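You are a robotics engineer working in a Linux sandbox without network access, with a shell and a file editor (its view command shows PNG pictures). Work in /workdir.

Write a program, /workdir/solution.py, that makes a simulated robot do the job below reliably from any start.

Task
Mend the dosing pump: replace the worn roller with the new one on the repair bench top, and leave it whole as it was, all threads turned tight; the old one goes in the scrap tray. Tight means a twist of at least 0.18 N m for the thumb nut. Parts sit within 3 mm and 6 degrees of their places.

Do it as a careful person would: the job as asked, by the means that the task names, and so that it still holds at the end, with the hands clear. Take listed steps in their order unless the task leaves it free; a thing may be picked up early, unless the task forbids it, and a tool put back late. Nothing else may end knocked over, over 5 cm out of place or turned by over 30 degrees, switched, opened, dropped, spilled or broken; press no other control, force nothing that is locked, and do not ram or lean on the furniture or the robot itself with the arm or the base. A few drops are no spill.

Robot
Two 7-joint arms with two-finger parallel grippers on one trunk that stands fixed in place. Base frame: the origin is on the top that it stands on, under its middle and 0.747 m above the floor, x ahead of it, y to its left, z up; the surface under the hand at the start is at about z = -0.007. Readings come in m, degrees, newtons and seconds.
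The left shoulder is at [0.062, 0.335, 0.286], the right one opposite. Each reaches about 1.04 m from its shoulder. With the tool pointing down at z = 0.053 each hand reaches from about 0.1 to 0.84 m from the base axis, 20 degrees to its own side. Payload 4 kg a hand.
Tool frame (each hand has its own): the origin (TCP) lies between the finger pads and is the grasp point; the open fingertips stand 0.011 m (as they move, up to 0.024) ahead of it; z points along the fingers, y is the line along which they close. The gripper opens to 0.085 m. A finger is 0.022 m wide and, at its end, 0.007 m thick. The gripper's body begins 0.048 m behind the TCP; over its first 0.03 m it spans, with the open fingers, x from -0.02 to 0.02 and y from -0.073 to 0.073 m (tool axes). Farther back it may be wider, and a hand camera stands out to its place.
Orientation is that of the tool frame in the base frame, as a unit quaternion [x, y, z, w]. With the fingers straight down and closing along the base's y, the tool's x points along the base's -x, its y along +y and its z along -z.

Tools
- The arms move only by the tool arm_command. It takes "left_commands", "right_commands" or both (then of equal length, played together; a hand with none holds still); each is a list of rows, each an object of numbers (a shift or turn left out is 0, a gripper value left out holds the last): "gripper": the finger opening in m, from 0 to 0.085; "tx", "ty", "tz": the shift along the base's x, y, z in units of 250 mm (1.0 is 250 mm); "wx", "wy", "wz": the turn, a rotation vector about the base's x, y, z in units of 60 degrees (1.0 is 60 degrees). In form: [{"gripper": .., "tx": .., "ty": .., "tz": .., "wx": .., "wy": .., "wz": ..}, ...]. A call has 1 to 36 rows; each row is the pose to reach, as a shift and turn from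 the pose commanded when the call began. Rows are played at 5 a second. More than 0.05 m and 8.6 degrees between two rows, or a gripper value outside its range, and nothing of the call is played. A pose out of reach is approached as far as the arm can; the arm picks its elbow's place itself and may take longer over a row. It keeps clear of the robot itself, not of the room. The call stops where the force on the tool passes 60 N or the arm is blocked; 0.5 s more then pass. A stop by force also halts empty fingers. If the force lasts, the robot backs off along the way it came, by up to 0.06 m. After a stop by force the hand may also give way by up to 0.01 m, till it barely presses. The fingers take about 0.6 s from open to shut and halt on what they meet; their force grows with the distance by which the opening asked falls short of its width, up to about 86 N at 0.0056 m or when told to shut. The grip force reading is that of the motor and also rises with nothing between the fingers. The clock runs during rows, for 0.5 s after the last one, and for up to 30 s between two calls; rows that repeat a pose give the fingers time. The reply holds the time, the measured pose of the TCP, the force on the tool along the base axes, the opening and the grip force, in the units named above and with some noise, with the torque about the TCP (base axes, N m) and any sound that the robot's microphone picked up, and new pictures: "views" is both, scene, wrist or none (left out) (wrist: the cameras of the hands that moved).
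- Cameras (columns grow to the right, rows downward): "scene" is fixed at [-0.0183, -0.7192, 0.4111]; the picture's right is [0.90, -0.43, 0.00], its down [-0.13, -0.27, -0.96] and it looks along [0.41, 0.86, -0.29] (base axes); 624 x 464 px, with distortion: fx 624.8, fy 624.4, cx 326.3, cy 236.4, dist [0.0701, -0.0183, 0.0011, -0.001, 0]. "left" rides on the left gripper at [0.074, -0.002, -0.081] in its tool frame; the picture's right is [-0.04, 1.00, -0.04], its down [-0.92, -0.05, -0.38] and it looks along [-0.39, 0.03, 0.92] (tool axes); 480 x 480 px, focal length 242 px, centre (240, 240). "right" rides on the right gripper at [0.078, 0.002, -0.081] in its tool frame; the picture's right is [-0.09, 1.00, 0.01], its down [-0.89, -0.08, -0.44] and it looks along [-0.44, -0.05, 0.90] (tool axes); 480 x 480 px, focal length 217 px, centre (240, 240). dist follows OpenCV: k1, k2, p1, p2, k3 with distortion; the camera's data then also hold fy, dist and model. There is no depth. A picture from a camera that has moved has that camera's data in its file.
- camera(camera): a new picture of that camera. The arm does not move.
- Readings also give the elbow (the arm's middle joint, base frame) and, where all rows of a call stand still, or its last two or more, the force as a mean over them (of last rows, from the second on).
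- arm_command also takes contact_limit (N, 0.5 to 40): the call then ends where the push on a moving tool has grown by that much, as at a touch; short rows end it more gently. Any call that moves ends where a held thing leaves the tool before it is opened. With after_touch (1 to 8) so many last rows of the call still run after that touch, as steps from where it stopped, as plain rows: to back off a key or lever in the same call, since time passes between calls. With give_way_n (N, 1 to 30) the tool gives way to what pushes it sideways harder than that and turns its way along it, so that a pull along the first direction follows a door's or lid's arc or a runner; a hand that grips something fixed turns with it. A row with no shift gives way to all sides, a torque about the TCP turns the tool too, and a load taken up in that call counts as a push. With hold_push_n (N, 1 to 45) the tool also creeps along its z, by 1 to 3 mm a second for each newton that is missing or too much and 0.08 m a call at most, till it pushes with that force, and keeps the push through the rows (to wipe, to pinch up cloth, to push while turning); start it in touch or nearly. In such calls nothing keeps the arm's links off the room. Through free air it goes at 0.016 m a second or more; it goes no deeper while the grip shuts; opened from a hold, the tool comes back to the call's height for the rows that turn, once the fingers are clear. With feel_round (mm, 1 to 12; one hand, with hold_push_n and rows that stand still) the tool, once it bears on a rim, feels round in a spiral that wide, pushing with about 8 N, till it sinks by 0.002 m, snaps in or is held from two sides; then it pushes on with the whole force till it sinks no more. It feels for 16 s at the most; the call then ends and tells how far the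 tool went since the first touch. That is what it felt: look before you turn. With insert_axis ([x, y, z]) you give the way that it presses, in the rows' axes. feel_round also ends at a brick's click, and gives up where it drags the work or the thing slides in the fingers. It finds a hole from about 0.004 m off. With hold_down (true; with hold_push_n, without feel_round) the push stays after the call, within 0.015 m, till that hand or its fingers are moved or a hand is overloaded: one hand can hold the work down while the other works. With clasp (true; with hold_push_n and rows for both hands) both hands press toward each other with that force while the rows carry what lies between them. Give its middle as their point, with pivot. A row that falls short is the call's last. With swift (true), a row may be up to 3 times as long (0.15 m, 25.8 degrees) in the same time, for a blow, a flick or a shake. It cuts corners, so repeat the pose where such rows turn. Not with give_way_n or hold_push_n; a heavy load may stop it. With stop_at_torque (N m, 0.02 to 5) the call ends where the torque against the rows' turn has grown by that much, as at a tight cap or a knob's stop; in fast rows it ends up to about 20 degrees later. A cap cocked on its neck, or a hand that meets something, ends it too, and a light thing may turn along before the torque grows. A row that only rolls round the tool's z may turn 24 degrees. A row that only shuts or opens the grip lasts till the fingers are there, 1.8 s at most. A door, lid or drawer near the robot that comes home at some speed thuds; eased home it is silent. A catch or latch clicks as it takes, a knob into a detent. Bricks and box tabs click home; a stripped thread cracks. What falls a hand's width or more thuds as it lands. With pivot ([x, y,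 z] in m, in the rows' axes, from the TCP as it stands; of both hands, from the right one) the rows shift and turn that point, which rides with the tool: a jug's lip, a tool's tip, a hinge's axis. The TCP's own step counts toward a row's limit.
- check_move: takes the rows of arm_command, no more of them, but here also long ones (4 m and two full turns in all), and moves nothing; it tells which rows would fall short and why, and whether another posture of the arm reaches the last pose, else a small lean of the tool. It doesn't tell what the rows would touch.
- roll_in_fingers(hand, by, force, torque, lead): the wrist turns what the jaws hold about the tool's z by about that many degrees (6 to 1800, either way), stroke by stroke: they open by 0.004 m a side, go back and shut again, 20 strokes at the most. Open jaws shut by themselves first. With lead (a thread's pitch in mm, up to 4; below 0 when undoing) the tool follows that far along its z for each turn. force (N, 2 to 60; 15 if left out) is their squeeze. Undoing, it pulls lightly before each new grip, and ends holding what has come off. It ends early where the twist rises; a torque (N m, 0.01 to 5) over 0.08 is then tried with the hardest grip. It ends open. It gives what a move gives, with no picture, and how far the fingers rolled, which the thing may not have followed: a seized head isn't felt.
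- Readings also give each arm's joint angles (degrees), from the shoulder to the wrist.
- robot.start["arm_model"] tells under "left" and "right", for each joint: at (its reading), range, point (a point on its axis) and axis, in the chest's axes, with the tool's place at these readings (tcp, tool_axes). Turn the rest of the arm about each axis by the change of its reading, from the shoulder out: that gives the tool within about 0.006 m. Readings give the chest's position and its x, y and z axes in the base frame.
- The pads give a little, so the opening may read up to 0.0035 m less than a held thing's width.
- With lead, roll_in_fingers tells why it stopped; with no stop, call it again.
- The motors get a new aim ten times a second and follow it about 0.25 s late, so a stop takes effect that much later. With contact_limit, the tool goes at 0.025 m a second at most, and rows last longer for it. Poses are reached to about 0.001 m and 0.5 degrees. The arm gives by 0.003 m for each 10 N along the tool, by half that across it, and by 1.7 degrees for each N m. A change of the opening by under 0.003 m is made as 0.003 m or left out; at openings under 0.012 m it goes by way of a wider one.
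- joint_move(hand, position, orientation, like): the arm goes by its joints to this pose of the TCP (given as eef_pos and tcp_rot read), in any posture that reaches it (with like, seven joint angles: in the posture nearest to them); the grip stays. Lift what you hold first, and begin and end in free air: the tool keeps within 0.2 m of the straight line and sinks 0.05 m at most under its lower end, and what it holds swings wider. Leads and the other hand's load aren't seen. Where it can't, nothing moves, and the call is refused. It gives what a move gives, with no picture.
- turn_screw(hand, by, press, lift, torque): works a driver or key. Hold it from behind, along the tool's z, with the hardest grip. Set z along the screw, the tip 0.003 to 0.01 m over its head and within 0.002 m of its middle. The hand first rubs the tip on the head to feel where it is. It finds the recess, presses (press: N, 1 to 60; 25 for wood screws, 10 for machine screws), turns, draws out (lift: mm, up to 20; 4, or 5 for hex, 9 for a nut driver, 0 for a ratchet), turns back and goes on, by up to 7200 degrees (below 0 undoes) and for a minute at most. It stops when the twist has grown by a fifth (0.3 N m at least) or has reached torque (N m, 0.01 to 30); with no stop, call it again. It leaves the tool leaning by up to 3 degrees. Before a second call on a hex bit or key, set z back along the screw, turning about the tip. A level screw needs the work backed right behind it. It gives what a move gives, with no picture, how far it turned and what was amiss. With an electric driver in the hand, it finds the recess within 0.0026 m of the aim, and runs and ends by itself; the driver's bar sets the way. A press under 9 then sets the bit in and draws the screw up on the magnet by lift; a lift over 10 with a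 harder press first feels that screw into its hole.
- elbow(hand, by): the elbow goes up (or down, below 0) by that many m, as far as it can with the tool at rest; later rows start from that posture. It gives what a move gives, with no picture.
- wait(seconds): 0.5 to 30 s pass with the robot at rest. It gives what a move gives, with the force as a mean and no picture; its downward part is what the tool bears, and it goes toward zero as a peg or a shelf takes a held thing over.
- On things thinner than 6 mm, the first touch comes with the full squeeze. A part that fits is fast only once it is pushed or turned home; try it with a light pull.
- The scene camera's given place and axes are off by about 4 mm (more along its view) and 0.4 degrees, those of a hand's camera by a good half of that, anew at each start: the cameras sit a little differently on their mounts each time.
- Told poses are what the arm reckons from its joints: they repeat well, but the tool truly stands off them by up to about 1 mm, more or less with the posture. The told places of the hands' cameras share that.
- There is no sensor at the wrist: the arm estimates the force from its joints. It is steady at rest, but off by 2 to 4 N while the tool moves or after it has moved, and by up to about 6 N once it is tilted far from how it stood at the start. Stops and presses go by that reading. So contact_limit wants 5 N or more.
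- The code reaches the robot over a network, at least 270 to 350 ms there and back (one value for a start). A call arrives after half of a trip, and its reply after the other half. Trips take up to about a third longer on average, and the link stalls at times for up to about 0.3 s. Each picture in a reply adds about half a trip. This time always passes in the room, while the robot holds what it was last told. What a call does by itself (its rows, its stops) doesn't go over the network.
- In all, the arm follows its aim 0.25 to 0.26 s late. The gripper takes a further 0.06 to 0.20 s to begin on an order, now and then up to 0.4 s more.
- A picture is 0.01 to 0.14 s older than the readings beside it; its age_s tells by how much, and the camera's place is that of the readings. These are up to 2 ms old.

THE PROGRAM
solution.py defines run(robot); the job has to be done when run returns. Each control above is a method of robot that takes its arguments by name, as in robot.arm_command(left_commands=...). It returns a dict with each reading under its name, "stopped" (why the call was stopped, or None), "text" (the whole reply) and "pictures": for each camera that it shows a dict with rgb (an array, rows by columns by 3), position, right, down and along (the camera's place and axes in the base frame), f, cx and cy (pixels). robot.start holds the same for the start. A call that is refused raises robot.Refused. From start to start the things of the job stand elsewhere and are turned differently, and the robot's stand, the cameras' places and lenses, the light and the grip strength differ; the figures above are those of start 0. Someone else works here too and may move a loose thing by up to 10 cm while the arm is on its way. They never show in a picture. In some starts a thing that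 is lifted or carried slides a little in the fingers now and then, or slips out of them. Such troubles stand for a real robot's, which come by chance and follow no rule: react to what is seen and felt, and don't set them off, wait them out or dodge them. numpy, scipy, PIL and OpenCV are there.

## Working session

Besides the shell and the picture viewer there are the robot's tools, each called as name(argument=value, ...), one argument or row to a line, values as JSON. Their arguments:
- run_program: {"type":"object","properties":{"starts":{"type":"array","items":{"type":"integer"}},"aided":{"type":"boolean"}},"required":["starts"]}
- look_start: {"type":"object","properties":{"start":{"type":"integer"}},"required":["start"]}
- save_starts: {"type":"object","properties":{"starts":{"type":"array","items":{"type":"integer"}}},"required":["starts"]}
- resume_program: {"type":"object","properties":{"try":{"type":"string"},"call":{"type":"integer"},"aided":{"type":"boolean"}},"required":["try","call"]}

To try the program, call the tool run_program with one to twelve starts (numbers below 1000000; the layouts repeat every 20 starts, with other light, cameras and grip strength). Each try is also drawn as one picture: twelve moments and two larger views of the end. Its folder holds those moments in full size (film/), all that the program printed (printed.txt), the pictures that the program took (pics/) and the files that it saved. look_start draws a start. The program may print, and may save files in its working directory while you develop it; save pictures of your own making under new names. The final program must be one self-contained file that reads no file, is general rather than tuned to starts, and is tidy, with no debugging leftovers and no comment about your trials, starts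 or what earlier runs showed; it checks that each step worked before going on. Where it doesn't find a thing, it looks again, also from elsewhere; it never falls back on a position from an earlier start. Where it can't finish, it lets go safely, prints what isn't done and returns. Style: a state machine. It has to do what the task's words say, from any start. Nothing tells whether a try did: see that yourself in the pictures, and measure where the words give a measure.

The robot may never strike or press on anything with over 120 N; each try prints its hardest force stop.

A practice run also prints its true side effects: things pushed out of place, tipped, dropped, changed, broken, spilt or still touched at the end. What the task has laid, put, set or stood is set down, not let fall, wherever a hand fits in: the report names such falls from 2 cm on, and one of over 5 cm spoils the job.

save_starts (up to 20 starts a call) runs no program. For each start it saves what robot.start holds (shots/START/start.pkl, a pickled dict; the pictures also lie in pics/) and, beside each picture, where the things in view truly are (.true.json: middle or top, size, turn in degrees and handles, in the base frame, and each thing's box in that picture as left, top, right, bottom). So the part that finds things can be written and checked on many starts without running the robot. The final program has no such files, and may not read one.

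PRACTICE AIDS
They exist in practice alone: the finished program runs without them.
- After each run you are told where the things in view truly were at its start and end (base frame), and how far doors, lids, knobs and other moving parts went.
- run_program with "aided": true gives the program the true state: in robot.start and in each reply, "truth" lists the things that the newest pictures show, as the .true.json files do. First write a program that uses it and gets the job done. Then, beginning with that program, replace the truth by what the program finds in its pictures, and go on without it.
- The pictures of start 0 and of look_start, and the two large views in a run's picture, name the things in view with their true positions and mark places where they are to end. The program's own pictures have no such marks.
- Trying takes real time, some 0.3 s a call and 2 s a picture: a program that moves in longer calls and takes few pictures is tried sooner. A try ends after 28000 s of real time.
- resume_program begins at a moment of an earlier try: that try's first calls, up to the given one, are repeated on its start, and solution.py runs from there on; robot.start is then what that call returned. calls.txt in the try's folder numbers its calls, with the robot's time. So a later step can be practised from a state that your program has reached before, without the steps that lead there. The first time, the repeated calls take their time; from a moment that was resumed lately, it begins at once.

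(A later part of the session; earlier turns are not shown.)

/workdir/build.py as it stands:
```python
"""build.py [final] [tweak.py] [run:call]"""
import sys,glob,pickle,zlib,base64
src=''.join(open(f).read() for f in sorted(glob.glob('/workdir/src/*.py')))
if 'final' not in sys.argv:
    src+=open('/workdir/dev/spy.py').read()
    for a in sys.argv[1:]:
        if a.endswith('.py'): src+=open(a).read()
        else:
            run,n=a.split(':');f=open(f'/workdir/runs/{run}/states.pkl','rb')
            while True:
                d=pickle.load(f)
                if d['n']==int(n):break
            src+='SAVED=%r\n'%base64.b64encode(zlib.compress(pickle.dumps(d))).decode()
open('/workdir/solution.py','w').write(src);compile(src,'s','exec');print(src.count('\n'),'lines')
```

```bash
cd /workdir && python3 build.py final && wc -l solution.py && python3 -c "import ast;ast.parse(open('solution.py').read())" && ls && cat src/a_head.py src/g_job.py
```

```text
1615 lines
1615 solution.py
build.py
dev
lg.sh
log.txt
lsp.py
mont.py
pics
runs
shots
sm.sh
sn.sh
solution.py
src
start0
tg.sh
truth.py
"""Mend the dosing pump: swap the worn roller for the new one and put the pump together again.

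One arm does the work, guided by its hand camera and by touch; the other holds the pump down where need be. Lengths are
in m and angles in degrees. The sizes of the pump and its parts are those of a pump of scale 1; its place, height, turn
and scale are measured before the work begins.
"""
from copy import copy
from enum import Enum, auto
from itertools import product

import cv2
import numpy as np
from scipy import ndimage
from scipy.optimize import least_squares
from scipy.spatial.transform import Rotation as Rot


# ----------------------------------------------------------------------------------------------------------------------
# Geometry
# ----------------------------------------------------------------------------------------------------------------------

UP = np.array([0.0, 0.0, 1.0])
FLIP = Rot.from_euler("x", 180, degrees=True)


def wrap(angle, period=360.0):
    return (angle + period / 2) % period - period / 2


def unit(angle):
    """The level unit vector with this bearing."""
    return np.array([np.cos(np.radians(angle)), np.sin(np.radians(angle)), 0.0])


def bearing(vector):
    return float(np.degrees(np.arctan2(vector[1], vector[0])))


def span(a, b):
    """The level distance between points."""
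    return np.linalg.norm(np.asarray(a)[..., :2] - np.asarray(b)[..., :2], axis=-1)


def at_height(point, z):
    return np.array([point[0], point[1], z])


def ramp(value, low, high):
    return np.clip((value - low) / (high - low), 0.0, 1.0)


def turn(yaw):
    return Rot.from_euler("z", yaw, degrees=True)


def grid(centre, radius, step):
    """Points on a level square round the centre, as rows by columns by 3."""
    ticks = np.arange(-radius, radius + step / 2, step)
    x, y = np.meshgrid(ticks, ticks, indexing="ij")
    return np.stack([x, y, 0 * x], axis=-1) + centre


class Pose:
    """Place, orientation and scale of a thing; its origin is the middle of its foot."""

    def __init__(self, pos, rot=None, scale=1.0):
        self.pos = np.array(pos, float)
        self.rot = Rot.identity() if rot is None else rot
        self.scale = scale
        self.axes = self.rot.as_matrix()

    def __call__(self, points):
        return self.pos + self.scale * np.asarray(points) @ self.axes.T

    def __mul__(self, inner):
        return Pose(self(inner.pos), self.rot * inner.rot, self.scale * inner.scale)

    def inverse(self):
        return Pose(-self.pos @ self.axes / self.scale, self.rot.inv(), 1 / self.scale)

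    def at(self, height):
        return Pose(at_height(self.pos, height), self.rot, self.scale)

    def raised(self, by):
        return self.at(self.pos[2] + by)

    def turned(self, by):
        return Pose(self.pos, turn(by) * self.rot, self.scale)

    @property
    def axis(self):
        return self.axes[:, 2]

    @property
    def yaw(self):
        return bearing(self.axes[:, 0])

    @property
    def tilt(self):
        return float(np.degrees(np.arccos(np.clip(self.axis[2], -1, 1))))


class Solid:
    """An upright cylinder at a, or the hull of two equal ones at a and b."""

    def __init__(self, radius, low, high, a=(0.0, 0.0), b=None):
        self.radius, self.low, self.high = radius, low, high
        self.a = np.array(a[:2], float)
        self.b = self.a if b is None else np.array(b[:2], float)
        angles = np.linspace(0, 2 * np.pi, 72 if radius > 0.03 else 28, endpoint=False)
        ring = radius * np.c_[np.cos(angles), np.sin(angles), 0 * angles]
        ends = [self.a] if b is None else [self.a, self.b]
        self.corners = np.vstack([ring + at_height(end, z) for end in ends for z in (low, high)])

    def distance(self, points):
        line = self.b - self.a
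        share = np.clip((points[..., :2] - self.a) @ line / max(line @ line, 1e-12), 0, 1)
        aside = span(points, self.a + share[..., None] * line) - self.radius
        above = np.maximum(points[..., 2] - self.high, self.low - points[..., 2])
        return np.hypot(np.maximum(aside, 0), np.maximum(above, 0)) + np.minimum(np.maximum(aside, above), 0)


def distance_to(things, points):
    """The distance from each point to the nearest of these things, each a pose with its solids."""
    local = [(pose.scale, pose.inverse()(points), solids) for pose, solids in things]
    return np.min([scale * solid.distance(places) for scale, places, solids in local for solid in solids], axis=0)


def tool_rot(heading, pitch=0.0):
    """Fingers down and the hand camera toward the heading; pitch leans the fingertips toward the heading."""
    return Rot.from_euler("ZXY", [heading, 180.0, pitch], degrees=True)


def tool_pitch(tool):
    return float(np.degrees(np.arcsin(tool.axes[2, 0])))


def tool_at(point, anchor, heading, pitch=0.0):
    """The pose of the tool that brings the anchor, a place in the tool frame, to this point."""
    rot = tool_rot(heading, pitch)
    return Pose(point - rot.apply(anchor), rot)


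def fingertip(opening):
    """How far the fingertips stand ahead of the TCP at this opening."""
    link = 0.0571
    return 0.0245 - link + np.sqrt(link ** 2 - (opening / 2 - 0.005) ** 2)


# ----------------------------------------------------------------------------------------------------------------------
# The job
# ----------------------------------------------------------------------------------------------------------------------

SWING = 84
SNUG, TIGHT = 0.12, 0.3  # N m; tight is well over what is asked, as the reading of the twist is noisy
FIRM_TURN = (16, 26)
HOLDING_FORCE = 30
SEAT_TOLERANCE = 0.003
SAFE_TILT = 8
TRIES_PER_STEP = 12


class State(Enum):
    SURVEY = auto()
    MEASURE = auto()
    NEXT_STEP = auto()
    GRIP_ON_PUMP = auto()
    UNSCREW = auto()
    UNSNAP = auto()
    HOLD_DOWN = auto()
    DRAW_OFF = auto()
    SEEK = auto()
    PICK_UP = auto()
    SET_DOWN = auto()
    SCRAP = auto()
    FIT = auto()
    CHECK_SEAT = auto()
    PRESS_HOME = auto()
    SCREW_ON = auto()
    TIGHTEN = auto()
    BACK_OFF = auto()
    INSPECT = auto()
    WITHDRAW = auto()
    END = auto()


# The states in which the fingers may be round a part that the hand does not carry.
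HANDS_ON = (State.GRIP_ON_PUMP, State.UNSCREW, State.UNSNAP, State.HOLD_DOWN, State.DRAW_OFF, State.PICK_UP,
            State.SCREW_ON, State.TIGHTEN)


class Job(Workplace):
    """The state machine. Each state has a method of its name, which returns the next state or raises a Setback."""

    def __init__(self, robot):
        super().__init__()
        self.robot = robot
        self.arms = [Arm(robot, "left"), Arm(robot, "right")]
        taken_off = self.nuts + [self.cover, self.cap, self.plate]
        self.steps = ([(part, Place.BENCH) for part in [self.new] + taken_off] + [(self.worn, Place.TRAY)]
                      + [(part, Place.PUMP) for part in [self.new] + taken_off[::-1]])
        self.part = self.goal = None
        self.tries = self.misses = self.inspections = 0

    def run(self):
        state = State.SURVEY
        while state is not State.END:
            try:
                state = getattr(self, state.name.lower())()
            except (Setback, self.robot.Refused) as trouble:
                print("%s: %s" % (state.name, trouble))
                state = self.recover(state)
        undone = ["the %s is not %s" % (part.kind.name, goal.value) for part, goal in self.steps]
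        print("Not done: " + "; ".join(undone) if undone else "The pump is mended and the worn roller is scrapped.")

    def recover(self, state):
        """The state to go on with after a setback in this one."""
        self.tries += 1
        if state is State.WITHDRAW:
            return State.END
        if self.carried and not self.holds():
            self.carried.pose, self.carried = (self.arm.tool * self.held).at(self.pump.pos[2]), None
        if state in HANDS_ON and not self.carried:
            return State.BACK_OFF
        if self.tries > TRIES_PER_STEP:
            return State.WITHDRAW
        if state in (State.SURVEY, State.MEASURE):
            return State.SURVEY
        return State.SET_DOWN if self.carried else State.NEXT_STEP

    # Gripping

    @property
    def width(self):
        return self.part.kind.width * self.pump.scale

    def holds(self):
        return abs(self.arm.opening - self.width) < 0.003

    def squeeze(self, hardest=False):
        self.arm.grip(0.0 if hardest or self.part.kind is CAP else self.width - 0.006)
        if not self.holds():
            raise Setback("the fingers did not get the %s" % self.part.kind.name)

    def let_go(self):
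        self.carried = None
        self.arm.grip(min(max(self.arm.opening + 0.004, self.width + 0.012), WIDE_OPEN))
        self.arm.move(line(self.arm.aim, self.arm.aim.raised(0.025), 0.01))

    def straddle(self, tool):
        """Bring the open fingers down round the part."""
        self.travel(tool.raised(0.025), self.width + 0.014)
        if self.arm.feel(tool.pos[2], limit=8) and self.arm.tool.pos[2] > tool.pos[2] + 0.004:
            raise Setback("the fingers met something beside the %s" % self.part.kind.name)

    def feel_top(self, top):
        """Touch a top that is expected within 0.008 of this point with the shut fingers, and return its height."""
        tool = tool_at(top + 0.004 * UP, (0, 0, fingertip(0)), self.arm.outward(top))
        self.travel(tool.raised(0.012), 0.0)
        over = self.arm.touch(tool.pos[2], beyond=0.016)
        self.arm.move(line(self.arm.aim, tool.raised(0.02)))
        if over is None:
            raise Setback("nothing was felt where a top was seen")
        return top[2] + 0.004 + over

    def pump_heading(self, point, yaw):
        """The heading for a grip on the pump. Only along the rotor's rim is there room beside a roller."""
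        outward = self.arm.outward(point)
        if self.part.kind in (ROLLER, WORN):
            return outward + wrap(bearing(point - self.pump.pos) - outward, 180)
        if yaw is None:
            return outward
        return yaw if abs(wrap(yaw - outward)) < 110 else outward + wrap(yaw - outward, 120)

    def grip_pose(self, slack=0.0, twist=0.0):
        """The tool's pose for holding the part on the pump, so far over its seat."""
        point = self.pump(self.part.seat + (self.part.kind.hold + slack) * UP)
        return tool_at(point, (0, 0, fingertip(self.width)), self.pump_heading(point, None) + twist)

    def turn_nut(self, slack, strokes):
        """Spin the nut up its thread with a light grip, or down it for strokes below 0. Returns its new slack."""
        way = np.sign(strokes)
        twists = way * np.linspace(-SWING, SWING, 8)
        poses, openings = [], []
        for _ in range(abs(strokes)):
            after = np.clip(slack + way * THREAD_LEAD * 2 * SWING / 360, min(slack, 0), max(slack, THREAD_LENGTH))
            turning = after if way > 0 else after - 0.0008
            poses += [self.grip_pose(slack, twists[0])] + [self.grip_pose(turning, twist) for twist in twists[1:]]
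            poses += poses[-1:] * 2 + [self.grip_pose(after, twist) for twist in (*twists[-2::-1], twists[0])]
            openings += [self.width - 0.003] * 9 + [self.width + 0.008] * 9
            slack = after
        if not self.arm.play(poses, openings):
            raise Setback("turning the thumb nut was stopped: " + self.arm.stopped)
        return slack

    def carry_on(self, pose):
        """Note that the part, at this pose, is in the hand."""
        self.carried, self.held = self.part, self.arm.aim.inverse() * pose
        self.part.place, self.part.pose = Place.ASTRAY, pose

    def delivery(self):
        """The state that takes the part in the hand toward its goal."""
        if not self.holds():
            raise Setback("the %s slipped out of the fingers" % self.part.kind.name)
        if self.arm is not self.lead:
            return State.SET_DOWN
        if self.goal is Place.TRAY:
            return State.SCRAP
        return State.FIT if self.goal is Place.PUMP and self.held.tilt > 178 else State.SET_DOWN

    # States

    def survey(self):
        """Look over the bench from both sides, find the pump, and choose the arm that has more room to work in."""
        self.room, self.overview = None, []
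        for arm in self.arms:
            arm.move(line(arm.aim, arm.aim.at(max(arm.aim.pos[2], SURVEY_HEIGHT))))
        ahead = WORK_AREA[0] - 0.03 + 0.1 * np.sin(2 * self.tries)
        for arm in sorted(self.arms, key=lambda arm: arm.side * arm.tool.pos[1]):
            arm.adopt(Pose((ahead, 0.3 * arm.side, SURVEY_HEIGHT), tool_rot(90 * arm.side)))
        for arm in self.arms:
            poses = line(arm.aim, Pose((ahead, 0.25 * arm.side, SURVEY_HEIGHT), tool_rot(90 * arm.side, -10)))
            arm.move(poses, [WIDE_OPEN] * len(poses))
            self.overview.append(arm.view())
        foot = spot_pump(self.overview, WORK_AREA, 0.4, 0.01)
        room = Room(self.overview, foot)

        def merit(arm):
            own_side = span(room.cells, (0.8 * foot[0], (foot[1] + 2 * arm.shoulder[1]) / 3)) < 0.2
            return (room.bare[own_side] > 0).mean() - 1.5 * abs(span(foot, arm.shoulder) - 0.33)

        self.helper, self.arm = sorted(self.arms, key=merit)
        self.helper.move(line(self.helper.aim, self.helper.parked))
        self.lead, self.pump = self.arm, Pose(foot)
        return State.MEASURE

    def measure(self):
        """Measure the pump by sight and touch, find the scrap tray, and map the bench."""
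        arm = self.arm
        far = [self.look_at_pump(FAR, twist * arm.side, 10) for twist in (115, 40, -40, -115)]
        self.spot_pump(far, 0.1)
        self.measure_pump(far)
        self.overview += far
        self.tray = spot_tray(self.overview, at_height(WORK_AREA, self.pump.pos[2]), 0.6)
        if self.tray is None:
            raise Setback("the scrap tray is not to be seen")
        self.room = Room([view for view in self.overview if view.mount is arm.mount], self.pump.pos, self.tray)
        near = [self.look_at_pump(NEAR, twist * arm.side, pitch)
                for twist, pitch in ((-85, 0), (-30, 20), (85, 0), (0, 0))]
        self.measure_pump(far + near)
        self.measure_pump(far + near, self.feel_top(self.pump(PUMP_HEIGHT * UP)))
        touched = self.pump
        self.see_pump()
        if span(touched.pos, self.pump.pos) > 0.005:
            raise Setback("the pump was moved while it was measured")
        self.tries = 0
        return State.NEXT_STEP

    def next_step(self):
        if self.steps and self.steps[0][0].place is self.steps[0][1]:
            self.steps.pop(0)
            self.tries = 0
        if not self.steps:
            return State.INSPECT
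        if self.tries > TRIES_PER_STEP:
            return State.WITHDRAW
< truncated lines 386-411 >
...P if part is self.cap else State.DRAW_OFF

    def unscrew(self):
        """Ease the nut loose, then spin it until it follows a light pull."""
        arm, nut = self.arm, self.part
        self.squeeze(hardest=True)
        nut.place = Place.LOOSE
        arm.wrench(60)
        for strokes in (16, 2, 2, 2, 4):
            arm.grip(self.width + 0.008)
            arm.move(line(arm.aim, self.grip_pose(nut.slack, -SWING)))
            nut.slack = self.turn_nut(nut.slack, strokes)
            self.squeeze()
            height = arm.tool.pos[2]
            arm.play([arm.aim.raised(0.004)])
            if arm.tool.pos[2] > height + 0.0025:
                nut.slack += 0.004 / self.pump.scale
                return State.DRAW_OFF
            arm.play([arm.aim.raised(-0.004)])
        raise Setback("the thumb nut does not come off")

    def unsnap(self):
        return State.DRAW_OFF if self.pull(0.002) else State.HOLD_DOWN

    def hold_down(self):
        """The cap holds faster than the pump is heavy, so pull it while the other hand presses on the deck."""
        helper = self.helper
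        helper.grip(0.0)
        way = self.ways_to_deck()[self.tries % 5]
        try:
            helper.move(way)
            touched = helper.touch(way[-1].pos[2] - 0.012, beyond=0.008) is not None
            for _ in range(8):
                if touched and helper.push < HOLDING_FORCE:
                    helper.play([Pose(helper.aim.pos + 0.0012 * (helper.aim.axis - UP), helper.aim.rot)])
            if touched and self.pull(0.004):
                return State.DRAW_OFF
        finally:
            nearest = np.argmin([np.linalg.norm(pose.pos - helper.aim.pos) for pose in way])
            helper.play(line(helper.aim, way[nearest], 0.006) + way[:nearest][::-1])
        raise Setback("the shaft cap does not come off")

    def pull(self, rise):
        """Pull on the cap harder and harder, until the hand rises so far. Tells whether the pump stayed behind."""
        arm, start, height = self.arm, self.arm.aim, self.arm.tool.pos[2]
        while arm.tool.pos[2] < height + rise and arm.push > -45:
            if not arm.play(line(arm.aim, arm.aim.raised(0.003), 0.002)):
                break
        if arm.push < -7:
            arm.play(line(arm.aim, start, 0.002))
            return False
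        self.cap.slack = (arm.aim.pos[2] - start.pos[2]) / self.pump.scale
        return True

    def draw_off(self):
        """Draw the gripped part straight up off its pin, unless it catches."""
        arm, part = self.arm, self.part
        start = arm.aim
        self.carry_on(part.seated(self.pump))
        clear = start.pos[2] + part.kind.entry * self.pump.scale + 0.01
        caught = arm.feel(start.pos[2] + 0.008, 0.002, 15) or arm.feel(clear, 0.003, 15)
        if self.holds() and (caught or arm.push < -12):
            arm.play(line(arm.aim, start, 0.003))
            part.place = Place.LOOSE if part.kind is NUT else Place.PUMP
            part.slack = min(part.slack, part.kind.proud)
            self.carried = None
            raise Setback("the %s does not come off" % part.kind.name)
        part.slack = 0.0
        return self.delivery()

    def seek(self):
        """Make sure where a part is that is off the pump."""
        part, pump = self.part, self.pump
        if part.place is Place.BENCH and self.stands(part):
            return State.PICK_UP
        part.place = Place.ASTRAY
        self.find(part)
        foot, upright = pump.inverse()(part.pose.pos), part.pose.tilt < 10
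        if upright and part.seat is not None and span(foot, part.seat) < 0.003 and foot[2] < part.seat[2] + 0.003:
            part.place = Place.LOOSE
        elif part.pose.tilt < 1 and foot[2] < 0.002 and span(foot, (0, 0)) > 0.09 + part.kind.radius:
            part.place = Place.BENCH
        return State.NEXT_STEP if part.place in (Place.LOOSE, self.goal) else State.PICK_UP

    def pick_up(self):
        """Take the part from where it was seen, in a grip that can stand it up. After a miss the grip is varied."""
        arm, part, kind, pose = self.arm, self.part, self.part.kind, self.part.pose
        tools, costs = [], []
        for way in [pose] + [flipped(kind, pose)] * (kind is ROLLER):
            for tool in self.grips(way):
                tools.append((tool, way))
                tilt = 0 if kind is WORN else self.righting(tool.inverse() * way)[1]
                costs.append(tilt / 8 + 2 * (tilt > SAFE_TILT))
        costs += self.awkwardness([tool for tool, _ in tools], self.width + 0.014, part)
        tool, pose = tools[np.argmin(costs + self.misses * np.random.default_rng(self.misses).random(len(tools)))]
        self.misses += 1
        self.straddle(tool)
        self.squeeze()
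        self.misses = 0
        self.carry_on(pose)
        arm.move(line(arm.aim, arm.aim.raised(0.02), 0.008))
        return self.delivery()

    def grips(self, pose):
        """The tool's poses for gripping the part at this pose, with the fingertips just clear of the ground."""
        kind = self.part.kind
        point = pose((kind.hold + kind.height) / 2 * UP)
        tip = fingertip(self.width)
        anchor = (0, 0, tip - pose.scale * (kind.height - kind.hold) / 2)
        if 10 < pose.tilt < 170:
            twists = wrap(bearing(pose.axis) - self.arm.outward(point) + np.array([0, 180]))
            tools = self.stances(point, anchor, twists, range(PITCH_RANGE[0], PITCH_RANGE[1] + 1, 5))
        else:
            tools = self.stances(point, anchor, pitches=(*PITCH_RANGE, -20, -10, 0, 10, 20, 30, 40))
        corners = [(x, 0, tip) for x in (-0.011, 0.011)]
        return [tool.raised(max(lowest(kind, pose) + 0.0015 - tool(corners)[:, 2].min(), 0)) for tool in tools]

    @staticmethod
    def righting(held):
        """The tool's pitch that brings a part held like this nearest to upright, and the tilt that is left."""
        wanted = np.degrees(np.arctan2(held.axis[0], -held.axis[2]))
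        pitch = min((np.clip(wanted, *PITCH_RANGE), *PITCH_RANGE), key=lambda pitch: abs(wrap(wanted - pitch)))
        return pitch, abs(wrap(wanted - pitch))

    def lowering(self, place, pitches):
        """The tool's poses in which the part in the hand just rests on the ground at this place."""
        kind = self.part.kind
        tools = self.stances(place, self.held(kind.middle), range(-90, 91, 15), pitches)
        return [tool.raised(place[2] - lowest(kind, tool * self.held)) for tool in tools]

    def lay(self, tools, costs=0.0):
        """Set the part down by touch, with the tool in the best of these poses, and let go of it."""
        tool = tools[np.argmin(self.awkwardness(tools, self.width + 0.012) + costs)]
        self.travel(tool.raised(0.015))
        self.delivery()
        over = self.arm.touch(tool.pos[2], beyond=0.012)
        if over is None or over > 0.008:
            self.room.avoid(tool.pos)
            raise Setback("the %s found no ground where it was to be set down" % self.part.kind.name)
        self.part.pose = tool * self.held
        self.let_go()

    def set_down(self):
        """Stand the part on a free spot. If one turn of the wrist can't right it, lay it ready for a second one."""
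        part = self.part
        pitch, tilt = self.righting(self.held)
        spots = self.free_spots(part, 1 if abs(pitch) < 5 else 20)
        if tilt > SAFE_TILT:
            again = [tool for spot in spots for tool in self.lowering(spot, [sum(PITCH_RANGE) - pitch])]
            pitch -= np.sign(pitch) * max(part.kind.lying_tilt - tilt, 0)
            self.lay([tool for spot in spots for tool in self.lowering(spot, [pitch])],
                     self.awkwardness(again, self.width + 0.014))
            raise Setback("the %s takes another grip to be stood up" % part.kind.name)
        self.lay([tool for spot in spots for tool in self.lowering(spot, [pitch])])
        if not self.stands(part):
            raise Setback("the %s does not stand where it was set down" % part.kind.name)
        part.place = Place.BENCH
        self.tries += 1
        return State.NEXT_STEP

    def scrap(self):
        self.lay(self.lowering(self.tray + TRAY_FLOOR * UP, range(-20, 56, 5)))
        view = self.see_tray()
        found = self.candidates(self.worn, [view], self.tray, 0.1)
        if not found or span(found[0], self.tray) > 0.055:
            raise Setback("the worn roller is not seen in the scrap tray")
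        self.worn.place = Place.TRAY
        return State.NEXT_STEP

    def fit(self):
        """Lower the part onto its pin, feeling for the way in, and let go only when it is down on its seat."""
        arm, part, kind = self.arm, self.part, self.part.kind
        part.slack = kind.proud
        seat = part.seated(self.pump)
        yaw = arm.aim.yaw + seat.yaw - (arm.aim * self.held).yaw if kind.lobes else None
        home = tool_at(seat.pos, self.held.pos, self.pump_heading(seat.pos, yaw))
        above = home.raised(kind.entry * seat.scale + 0.006)
        self.travel(above)
        self.delivery()
        arm.heard = ""
        if arm.feel(above.pos[2]) or not self.work_in(home) or not self.holds():
            arm.feel(above.pos[2] + 0.01, limit=30)
            raise Setback("the %s does not go onto its seat" % kind.name)
        part.place, part.pose = Place.LOOSE, seat
        self.let_go()
        return State.CHECK_SEAT

    def work_in(self, home):
        """Lower the part, and wherever it catches try the next remedy. Tells whether it came to rest at its seat."""
        arm = self.arm

        def wiggle():
            pressed = arm.aim.raised(-0.0015)
            arm.play([Pose(pressed.pos + offset, pressed.rot) for offset in (*ring(0.0006, 5), *ring(0.0011, 8), 0)])

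        def twist():
            pressed, most = arm.aim.raised(-0.0015), 0.2 / span(self.part.kind.lobes[0].a, (0, 0))
            arm.play([pressed.turned(most * np.sin(phase)) for phase in np.linspace(0, 2 * np.pi, 36)],
                     stop_at_torque=0.25)

        def feel_round():
            arm.play([arm.aim] * 5, hold_push_n=10, feel_round=3)

        for remedy in [wiggle, feel_round] + [twist] * bool(self.part.kind.lobes) + [None]:
            touched = arm.feel(home.pos[2] - 0.007, 0.0015)
            if arm.tool.pos[2] < home.pos[2] + SEAT_TOLERANCE or not remedy or not self.holds():
                return touched and arm.tool.pos[2] < home.pos[2] + SEAT_TOLERANCE
            remedy()

    def check_seat(self):
        """The part may have slid in the fingers, so see and feel whether it really is down."""
        part, view = self.part, self.see_pump()
        seat = part.seated(self.pump)
        pose, support = fit_part([view], part.kind, seat)
        if part is not self.cover and (support < 0.45 or span(pose.pos, seat.pos) > SEAT_TOLERANCE):
            part.place = Place.ASTRAY
            raise Setback("the %s is not seen on its seat" % part.kind.name)
        top = seat(part.kind.top)
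        part.slack += (self.feel_top(top) - top[2]) / seat.scale
        if part.slack > part.kind.proud + SEAT_TOLERANCE:
            raise Setback("the %s stands too high" % part.kind.name)
        if part.kind.proud:
            return State.SCREW_ON if part.kind is NUT else State.PRESS_HOME
        part.place, part.slack = Place.PUMP, 0.0
        return State.NEXT_STEP

    def press_home(self):
        """Press on the cap with the shut fingers, harder and harder through the give of the arm, until it snaps."""
        def snapped():
            return arm.heard.rfind("snap") > arm.heard.rfind("pop")

        arm, start = self.arm, self.arm.aim
        arm.feel(start.pos[2] - 0.03, 0.004)
        floor = arm.tool.pos[2] - 0.004
        while not snapped() and arm.push < 48 and arm.tool.pos[2] > floor:
            if not arm.play(line(arm.aim, arm.aim.raised(-min(0.005, (54 - arm.push) / 3300)), 0.002)):
                break
        arm.play(line(arm.aim, start, 0.006))
        if not snapped():
            raise Setback("the shaft cap does not snap on")
        self.cap.place, self.cap.slack = Place.PUMP, 0.0
        self.see_pump()
        return State.NEXT_STEP

    def screw_on(self):
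        """Spin the nut down until a good turn is left."""
        nut = self.part
        self.straddle(self.grip_pose(nut.slack, SWING))
        turns = nut.slack / THREAD_LEAD - 1.3
        nut.slack = self.turn_nut(nut.slack, -max(round(turns * 180 / SWING), 0))
        return State.TIGHTEN

    def tighten(self):
        """Roll the nut in the fingers until it is snug, then turn it on until it proves tight.

        It does so when the twist grows enough, when it takes the pressed pump along, or when the hardest grip slips on
        it for the third time.
        """
        arm, nut, firm_turns = self.arm, self.part, 0
        for _ in range(7):
            arm.move(line(arm.aim, self.grip_pose(nut.slack, SWING)))
            arm.roll(by=720, lead=1000 * THREAD_LEAD, torque=SNUG)
            nut.slack = 0.0
            if "twist" in arm.stopped:
                yaw, firm_turns = self.pump.yaw, firm_turns + 1
                resisted = self.turn_firmly()
                self.see_pump()
                if resisted or wrap(yaw - self.pump.yaw) > 3 or firm_turns == 3:
                    nut.place = Place.PUMP
                    return State.NEXT_STEP
                self.straddle(self.grip_pose(twist=SWING))
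        raise Setback("the thumb nut does not come tight")

    def turn_firmly(self):
        """Turn the snug nut on with the hardest grip, and let go. Tells whether the twist grew enough."""
        arm, start = self.arm, self.grip_pose()
        least, most = FIRM_TURN
        arm.move(line(arm.aim, start))
        self.squeeze(hardest=True)
        resisted = "torque" in arm.wrench(-most, stop_at_torque=TIGHT)
        lacking = least - wrap(start.yaw - arm.aim.yaw)
        if lacking > 0:
            arm.wrench(-lacking)
        self.let_go()
        return resisted

    def back_off(self):
        self.let_go()
        return State.NEXT_STEP

    def inspect(self):
        """Check from all round that every nut is down on the cover."""
        views = [self.look_at_pump(NEAR, twist, pitch) for twist, pitch in ((-85, 20), (0, 20), (85, 20))]
        self.measure_pump(views, self.pump(PUMP_HEIGHT * UP)[2])
        for nut in self.nuts:
            if nut.slack > SEAT_TOLERANCE:
                nut.place = Place.LOOSE
                self.steps.append((nut, Place.PUMP))
        self.inspections += 1
        return State.NEXT_STEP if self.steps and self.inspections < 3 else State.WITHDRAW

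    def withdraw(self):
        """Set down what the hand still holds, and take it clear of the work."""
        if self.carried:
            self.lay(self.lowering(self.free_spots(self.part, 1)[0], [tool_pitch(self.arm.aim)]))
        if self.room:
            self.travel(self.rest_pose(), WIDE_OPEN)
        return State.END


def run(robot):
    Job(robot).run()
```

run_program(
  starts=[60,61,62,63,64,65],
)

```text
start 60: the program ran to its end; ended at 1291 s after 388 calls; force stops 0; side effects: none; picture: runs/028_start60/film.png
truly, at the start (base frame, m): roller middle [0.412, -0.19, 0.006], turned -104.0 degrees; roller middle [0.304, -0.146, 0.071], turned -84.0 degrees; roller middle [0.299, -0.102, 0.071], turned -84.0 degrees; rotor plate middle [0.282, -0.126, 0.092], turned -84.0 degrees; pump cover middle [0.3, -0.124, 0.093], turned -84.0 degrees; shaft cap middle [0.289, -0.126, 0.108], turned -84.0 degrees; thumb nut middle [0.351, -0.119, 0.092], turned -84.0 degrees; thumb nut middle [0.251, -0.075, 0.094], turned -58.0 degrees; thumb nut middle [0.263, -0.183, 0.092], turned -84.0 degrees; worn roller middle [0.263, -0.128, 0.071], turned -84.0 degrees; head scrap top [0.358, 0.172, -0.003], turned -97.0 degrees; leaflet middle [0.602, -0.06, 0.124], turned -88.0 degrees; scrap tray middle [0.358, 0.172, 0.008], turned -97.0 degrees; pump body middle [0.287, -0.126, 0.052], turned -84.0 degrees
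truly, at the end (base frame, m): roller middle [0.263, -0.13, 0.071], turned -118.0 degrees; roller middle [0.304, -0.146, 0.071], turned -81.0 degrees; roller middle [0.298, -0.102, 0.071], turned -81.0 degrees; rotor plate middle [0.282, -0.127, 0.092], turned -81.0 degrees; pump cover middle [0.299, -0.124, 0.093], turned -81.0 degrees; shaft cap middle [0.288, -0.126, 0.108], turned -1.0 degrees; thumb nut middle [0.35, -0.116, 0.092], turned 15.0 degrees; thumb nut middle [0.249, -0.077, 0.092], turned 43.0 degrees; thumb nut middle [0.265, -0.185, 0.092], turned 0.0 degrees; worn roller middle [0.361, 0.176, 0.01], turned -30.0 degrees; head scrap top [0.358, 0.172, -0.003], turned -97.0 degrees; pump body middle [0.287, -0.126, 0.052], turned -81.0 degrees; leaflet middle [0.602, -0.06, 0.124], turned -88.0 degrees; scrap tray middle [0.358, 0.172, 0.008], turned -97.0 degrees
The pump is mended and the worn roller is scrapped.

start 61: the program ran to its end; ended at 1302 s after 407 calls; force stops 0; side effects: none; picture: runs/028_start61/film.png
truly, at the start (base frame, m): roller middle [0.299, 0.117, 0.005], turned -136.0 degrees; roller middle [0.531, -0.024, 0.069], turned -169.0 degrees; roller middle [0.574, -0.015, 0.069], turned -169.0 degrees; rotor plate middle [0.549, -0.001, 0.089], turned -169.0 degrees; pump cover middle [0.552, -0.019, 0.091], turned -169.0 degrees; shaft cap middle [0.55, -0.007, 0.105], turned -169.0 degrees; thumb nut middle [0.562, -0.068, 0.09], turned -169.0 degrees; thumb nut middle [0.597, 0.033, 0.09], turned -169.0 degrees; thumb nut middle [0.492, 0.013, 0.09], turned -169.0 degrees; worn roller middle [0.546, 0.018, 0.069], turned -169.0 degrees; head scrap top [0.734, 0.018, -0.004], turned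 -171.0 degrees; leaflet middle [0.455, -0.305, 0.117], turned 178.0 degrees; pump body middle [0.55, -0.006, 0.05], turned -169.0 degrees; scrap tray middle [0.734, 0.018, 0.007], turned -171.0 degrees
truly, at the end (base frame, m): roller middle [0.551, 0.014, 0.069], turned -175.0 degrees; roller middle [0.535, -0.026, 0.069], turned -172.0 degrees; roller middle [0.578, -0.02, 0.069], turned -172.0 degrees; rotor plate middle [0.554, -0.005, 0.089], turned -172.0 degrees; pump cover middle [0.557, -0.023, 0.091], turned -172.0 degrees; shaft cap middle [0.555, -0.011, 0.105], turned 106.0 degrees; thumb nut middle [0.563, -0.072, 0.09], turned 136.0 degrees; thumb nut middle [0.603, 0.027, 0.09], turned 128.0 degrees; thumb nut middle [0.497, 0.012, 0.09], turned 134.0 degrees; worn roller middle [0.74, 0.014, 0.009], turned -114.0 degrees; head scrap top [0.735, 0.018, -0.004], turned -171.0 degrees; pump body middle [0.555, -0.01, 0.05], turned -172.0 degrees; leaflet middle [0.495, -0.639, 0.117], turned 15.0 degrees
The pump is mended and the worn roller is scrapped.

start 62: the program ran to its end; ended at 1231 s after 378 calls; force stops 0; side effects: none; picture: runs/028_start62/film.png
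truly, at the start (base frame, m): roller middle [0.16, 0.061, 0.008], turned -162.0 degrees; roller middle [0.382, -0.039, 0.078], turned 160.0 degrees; roller middle [0.427, -0.055, 0.078], turned 160.0 degrees; rotor plate middle [0.411, -0.028, 0.1], turned 160.0 degrees; pump cover middle [0.405, -0.046, 0.101], turned 160.0 degrees; shaft cap middle [0.409, -0.034, 0.117], turned 160.0 degrees; thumb nut middle [0.386, -0.098, 0.1], turned 160.0 degrees; thumb nut middle [0.476, -0.022, 0.1], turned 160.0 degrees; thumb nut middle [0.366, 0.018, 0.102], turned -27.0 degrees; worn roller middle [0.418, -0.008, 0.078], turned 160.0 degrees; head scrap top [0.656, -0.007, -0.002], turned -139.0 degrees; leaflet middle [0.406, -0.31, 0.129], turned 176.0 degrees; pump body middle [0.41, -0.033, 0.056], turned 160.0 degrees; scrap tray middle [0.656, -0.007, 0.008], turned -139.0 degrees
truly, at the end (base frame, m): roller middle [0.418, -0.009, 0.078], turned 158.0 degrees; roller middle [0.382, -0.039, 0.078], turned 160.0 degrees; roller middle [0.427, -0.056, 0.078], turned 160.0 degrees; rotor plate middle [0.411, -0.028, 0.1], turned 160.0 degrees; pump cover middle [0.404, -0.047, 0.101], turned 160.0 degrees; shaft cap middle [0.409, -0.034, 0.117], turned 83.0 degrees; thumb nut middle [0.386, -0.098, 0.1], turned 51.0 degrees; thumb nut middle [0.475, -0.023, 0.1], turned 64.0 degrees; thumb nut middle [0.365, 0.017, 0.1], turned -124.0 degrees; worn roller middle [0.662, -0.013, 0.012], turned -128.0 degrees; head scrap top [0.657, -0.007, -0.002], turned -139.0 degrees; pump body middle [0.409, -0.033, 0.056], turned 160.0 degrees; leaflet middle [0.372, -0.64, 0.129], turned 11.0 degrees; brass piston middle [0.158, -0.859, 0.018], turned -3.0 degrees
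The pump is mended and the worn roller is scrapped.

start 63: the program ran to its end; ended at 1269 s after 382 calls; force stops 0; side effects: none; picture: runs/028_start63/film.png
truly, at the start (base frame, m): roller middle [0.446, -0.209, 0.003], turned -161.0 degrees; roller middle [0.319, -0.119, 0.069], turned -78.0 degrees; roller middle [0.309, -0.075, 0.069], turned -78.0 degrees; rotor plate middle [0.295, -0.101, 0.09], turned -78.0 degrees; pump cover middle [0.313, -0.097, 0.092], turned -78.0 degrees; shaft cap middle [0.301, -0.1, 0.107], turned -78.0 degrees; thumb nut middle [0.364, -0.086, 0.091], turned -78.0 degrees; thumb nut middle [0.258, -0.052, 0.092], turned -62.0 degrees; thumb nut middle [0.282, -0.161, 0.091], turned -78.0 degrees; worn roller middle [0.276, -0.105, 0.069], turned -78.0 degrees; head scrap top [0.363, 0.187, -0.006], turned -110.0 degrees; leaflet middle [0.599, -0.005, 0.13], turned -81.0 degrees; pump body middle [0.3, -0.1, 0.049], turned -78.0 degrees; scrap tray middle [0.363, 0.187, 0.005], turned -110.0 degrees
truly, at the end (base frame, m): roller middle [0.277, -0.105, 0.069], turned 162.0 degrees; roller middle [0.32, -0.119, 0.069], turned -78.0 degrees; roller middle [0.31, -0.075, 0.069], turned -79.0 degrees; rotor plate middle [0.296, -0.101, 0.09], turned -78.0 degrees; pump cover middle [0.314, -0.097, 0.092], turned -78.0 degrees; shaft cap middle [0.302, -0.1, 0.107], turned 2.0 degrees; thumb nut middle [0.365, -0.087, 0.091], turned 25.0 degrees; thumb nut middle [0.259, -0.052, 0.091], turned 55.0 degrees; thumb nut middle [0.282, -0.161, 0.091], turned 25.0 degrees; worn roller middle [0.365, 0.191, 0.007], turned -30.0 degrees; head scrap top [0.363, 0.187, -0.006], turned -110.0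 degrees; pump body middle [0.301, -0.1, 0.049], turned -78.0 degrees; leaflet middle [0.599, -0.005, 0.13], turned -81.0 degrees; scrap tray middle [0.363, 0.187, 0.005], turned -110.0 degrees
The pump is mended and the worn roller is scrapped.

start 64: the program ran to its end; ended at 807 s after 251 calls; force stops 0; side effects: none; picture: runs/028_start64/film.png
truly, at the start (base frame, m): roller middle [0.085, -0.101, 0.007], turned 113.0 degrees; roller middle [0.323, -0.126, 0.078], turned -94.0 degrees; roller middle [0.326, -0.078, 0.078], turned -94.0 degrees; rotor plate middle [0.304, -0.1, 0.1], turned -94.0 degrees; pump cover middle [0.324, -0.102, 0.102], turned -94.0 degrees; shaft cap middle [0.311, -0.101, 0.118], turned -94.0 degrees; thumb nut middle [0.379, -0.106, 0.102], turned -177.0 degrees; thumb nut middle [0.281, -0.039, 0.103], turned 166.0 degrees; thumb nut middle [0.273, -0.158, 0.101], turned 51.0 degrees; worn roller middle [0.283, -0.099, 0.078], turned -94.0 degrees; head scrap top [0.195, 0.139, -0.003], turned -56.0 degrees; leaflet middle [0.578, -0.004, 0.121], turned -89.0 degrees; pump body middle [0.309, -0.101, 0.056], turned -94.0 degrees
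truly, at the end (base frame, m): roller middle [0.532, -0.33, 0.007], turned 74.0 degrees; roller middle [0.324, -0.126, 0.078], turned -94.0 degrees; roller middle [0.327, -0.078, 0.078], turned -94.0 degrees; rotor plate middle [0.635, -0.325, 0.002], turned -136.0 degrees; pump cover middle [0.415, -0.472, 0.022], turned -157.0 degrees; shaft cap middle [0.25, 0.26, 0.001], turned 15.0 degrees; thumb nut middle [0.37, 0.1, 0.016], turned 161.0 degrees; thumb nut middle [0.33, 0.21, 0.016], turned 142.0 degrees; thumb nut middle [0.44, -0.311, 0.016], turned -30.0 degrees; worn roller middle [0.197, 0.148, 0.011], turned -12.0 degrees; head scrap top [0.195, 0.14, -0.003], turned -56.0 degrees; pump body middle [0.31, -0.101, 0.056], turned -94.0 degrees; leaflet middle [0.578, -0.004, 0.121], turned -89.0 degrees
SET_DOWN: the right arm stopped on its way: out of reach
SET_DOWN: the right arm stopped on its way: out of reach
SET_DOWN: the right arm stopped on its way: out of reach
SET_DOWN: the right arm stopped on its way: out of reach
SET_DOWN: the right arm stopped on its way: out of reach
SET_DOWN: the right arm stopped on its way: out of reach
SET_DOWN: the right arm stopped on its way: out of reach
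SET_DOWN: the right arm stopped on its way: out of reach
SET_DOWN: the right arm stopped on its way: out of reach
SET_DOWN: the right arm stopped on its way: out of reach
SET_DOWN: the right arm stopped on its way: out of reach
SET_DOWN: the right arm stopped on its way: out of reach
SET_DOWN: the right arm stopped on its way: out of reach
Not done: the new roller is not on the pump; the rotor plate is not on the pump; the shaft cap is not on the pump; the cover is not on the pump; the thumb nut is not on the pump; the thumb nut is not on the pump; the thumb nut is not on the pump

start 65: the program ran to its end; ended at 1381 s after 397 calls; force stops 0; side effects: none; picture: runs/028_start65/film.png
truly, at the start (base frame, m): roller middle [0.467, -0.093, 0.012], turned 169.0 degrees; roller middle [0.517, 0.037, 0.082], turned -167.0 degrees; roller middle [0.563, 0.048, 0.082], turned -167.0 degrees; rotor plate middle [0.536, 0.063, 0.105], turned -167.0 degrees; pump cover middle [0.54, 0.044, 0.106], turned -167.0 degrees; shaft cap middle [0.537, 0.056, 0.122], turned -167.0 degrees; thumb nut middle [0.552, -0.01, 0.106], turned -110.0 degrees; thumb nut middle [0.587, 0.102, 0.107], turned 72.0 degrees; thumb nut middle [0.472, 0.076, 0.105], turned -167.0 degrees; worn roller middle [0.531, 0.083, 0.082], turned -167.0 degrees; head scrap top [0.733, 0.086, 0.002], turned -164.0 degrees; leaflet middle [0.471, -0.252, 0.141], turned 177.0 degrees; pump body middle [0.537, 0.057, 0.061], turned -167.0 degrees
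truly, at the end (base frame, m): roller middle [0.53, 0.081, 0.082], turned 141.0 degrees; roller middle [0.517, 0.036, 0.082], turned -166.0 degrees; roller middle [0.563, 0.047, 0.082], turned -166.0 degrees; rotor plate middle [0.535, 0.061, 0.105], turned -166.0 degrees; pump cover middle [0.54, 0.044, 0.106], turned -166.0 degrees; shaft cap middle [0.536, 0.055, 0.122], turned 114.0 degrees; thumb nut middle [0.553, -0.011, 0.105], turned -59.0 degrees; thumb nut middle [0.585, 0.102, 0.105], turned 170.0 degrees; thumb nut middle [0.471, 0.074, 0.105], turned -80.0 degrees; worn roller middle [0.748, 0.087, 0.016], turned -97.0 degrees; head scrap top [0.734, 0.086, 0.002], turned -164.0 degrees; pump body middle [0.536, 0.056, 0.061], turned -166.0 degrees
The pump is mended and the worn roller is scrapped.
```

```bash
cd /workdir && ls runs/028_start64 && tail -60 runs/028_start64/calls.txt | cut -c1-250
```

```text
calls.txt
film
film.png
pics
printed.txt
solution.py
192 676.2 s arm_command
193 677.6 s arm_command
194 682.1 s arm_command
195 683.1 s arm_command
196 685.6 s joint_move
197 688.9 s arm_command
198 690.4 s arm_command
199 691.9 s arm_command
200 694.5 s joint_move
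201 697.8 s arm_command
202 699.1 s arm_command
203 700.3 s arm_command
204 703.0 s joint_move
205 706.3 s arm_command
206 707.7 s arm_command
207 708.9 s arm_command
208 711.4 s joint_move
209 714.7 s arm_command
210 716.1 s arm_command
211 717.1 s arm_command
212 719.6 s joint_move
213 723.0 s arm_command
214 724.5 s arm_command
215 726.0 s arm_command
216 728.6 s joint_move
217 731.9 s arm_command
218 733.2 s arm_command
219 734.2 s arm_command
220 736.8 s joint_move
221 740.2 s arm_command
222 741.5 s arm_command
223 742.6 s arm_command
224 745.2 s joint_move
225 748.9 s arm_command
226 750.2 s arm_command
227 751.3 s arm_command
228 753.9 s joint_move
229 757.2 s arm_command
230 759.0 s arm_command
231 760.8 s arm_command
232 763.5 s joint_move
233 766.8 s arm_command
234 768.1 s arm_command
235 769.1 s arm_command
236 771.8 s joint_move
237 774.9 s arm_command
238 776.2 s arm_command
239 777.2 s arm_command
240 779.8 s joint_move
241 783.0 s arm_command
242 784.5 s arm_command
243 785.5 s arm_command
244 788.0 s joint_move
245 791.3 s arm_command
246 794.2 s arm_command
247 795.8 s arm_command
248 798.5 s arm_command
249 799.9 s arm_command
250 801.3 s arm_command
251 806.5 s arm_command
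```

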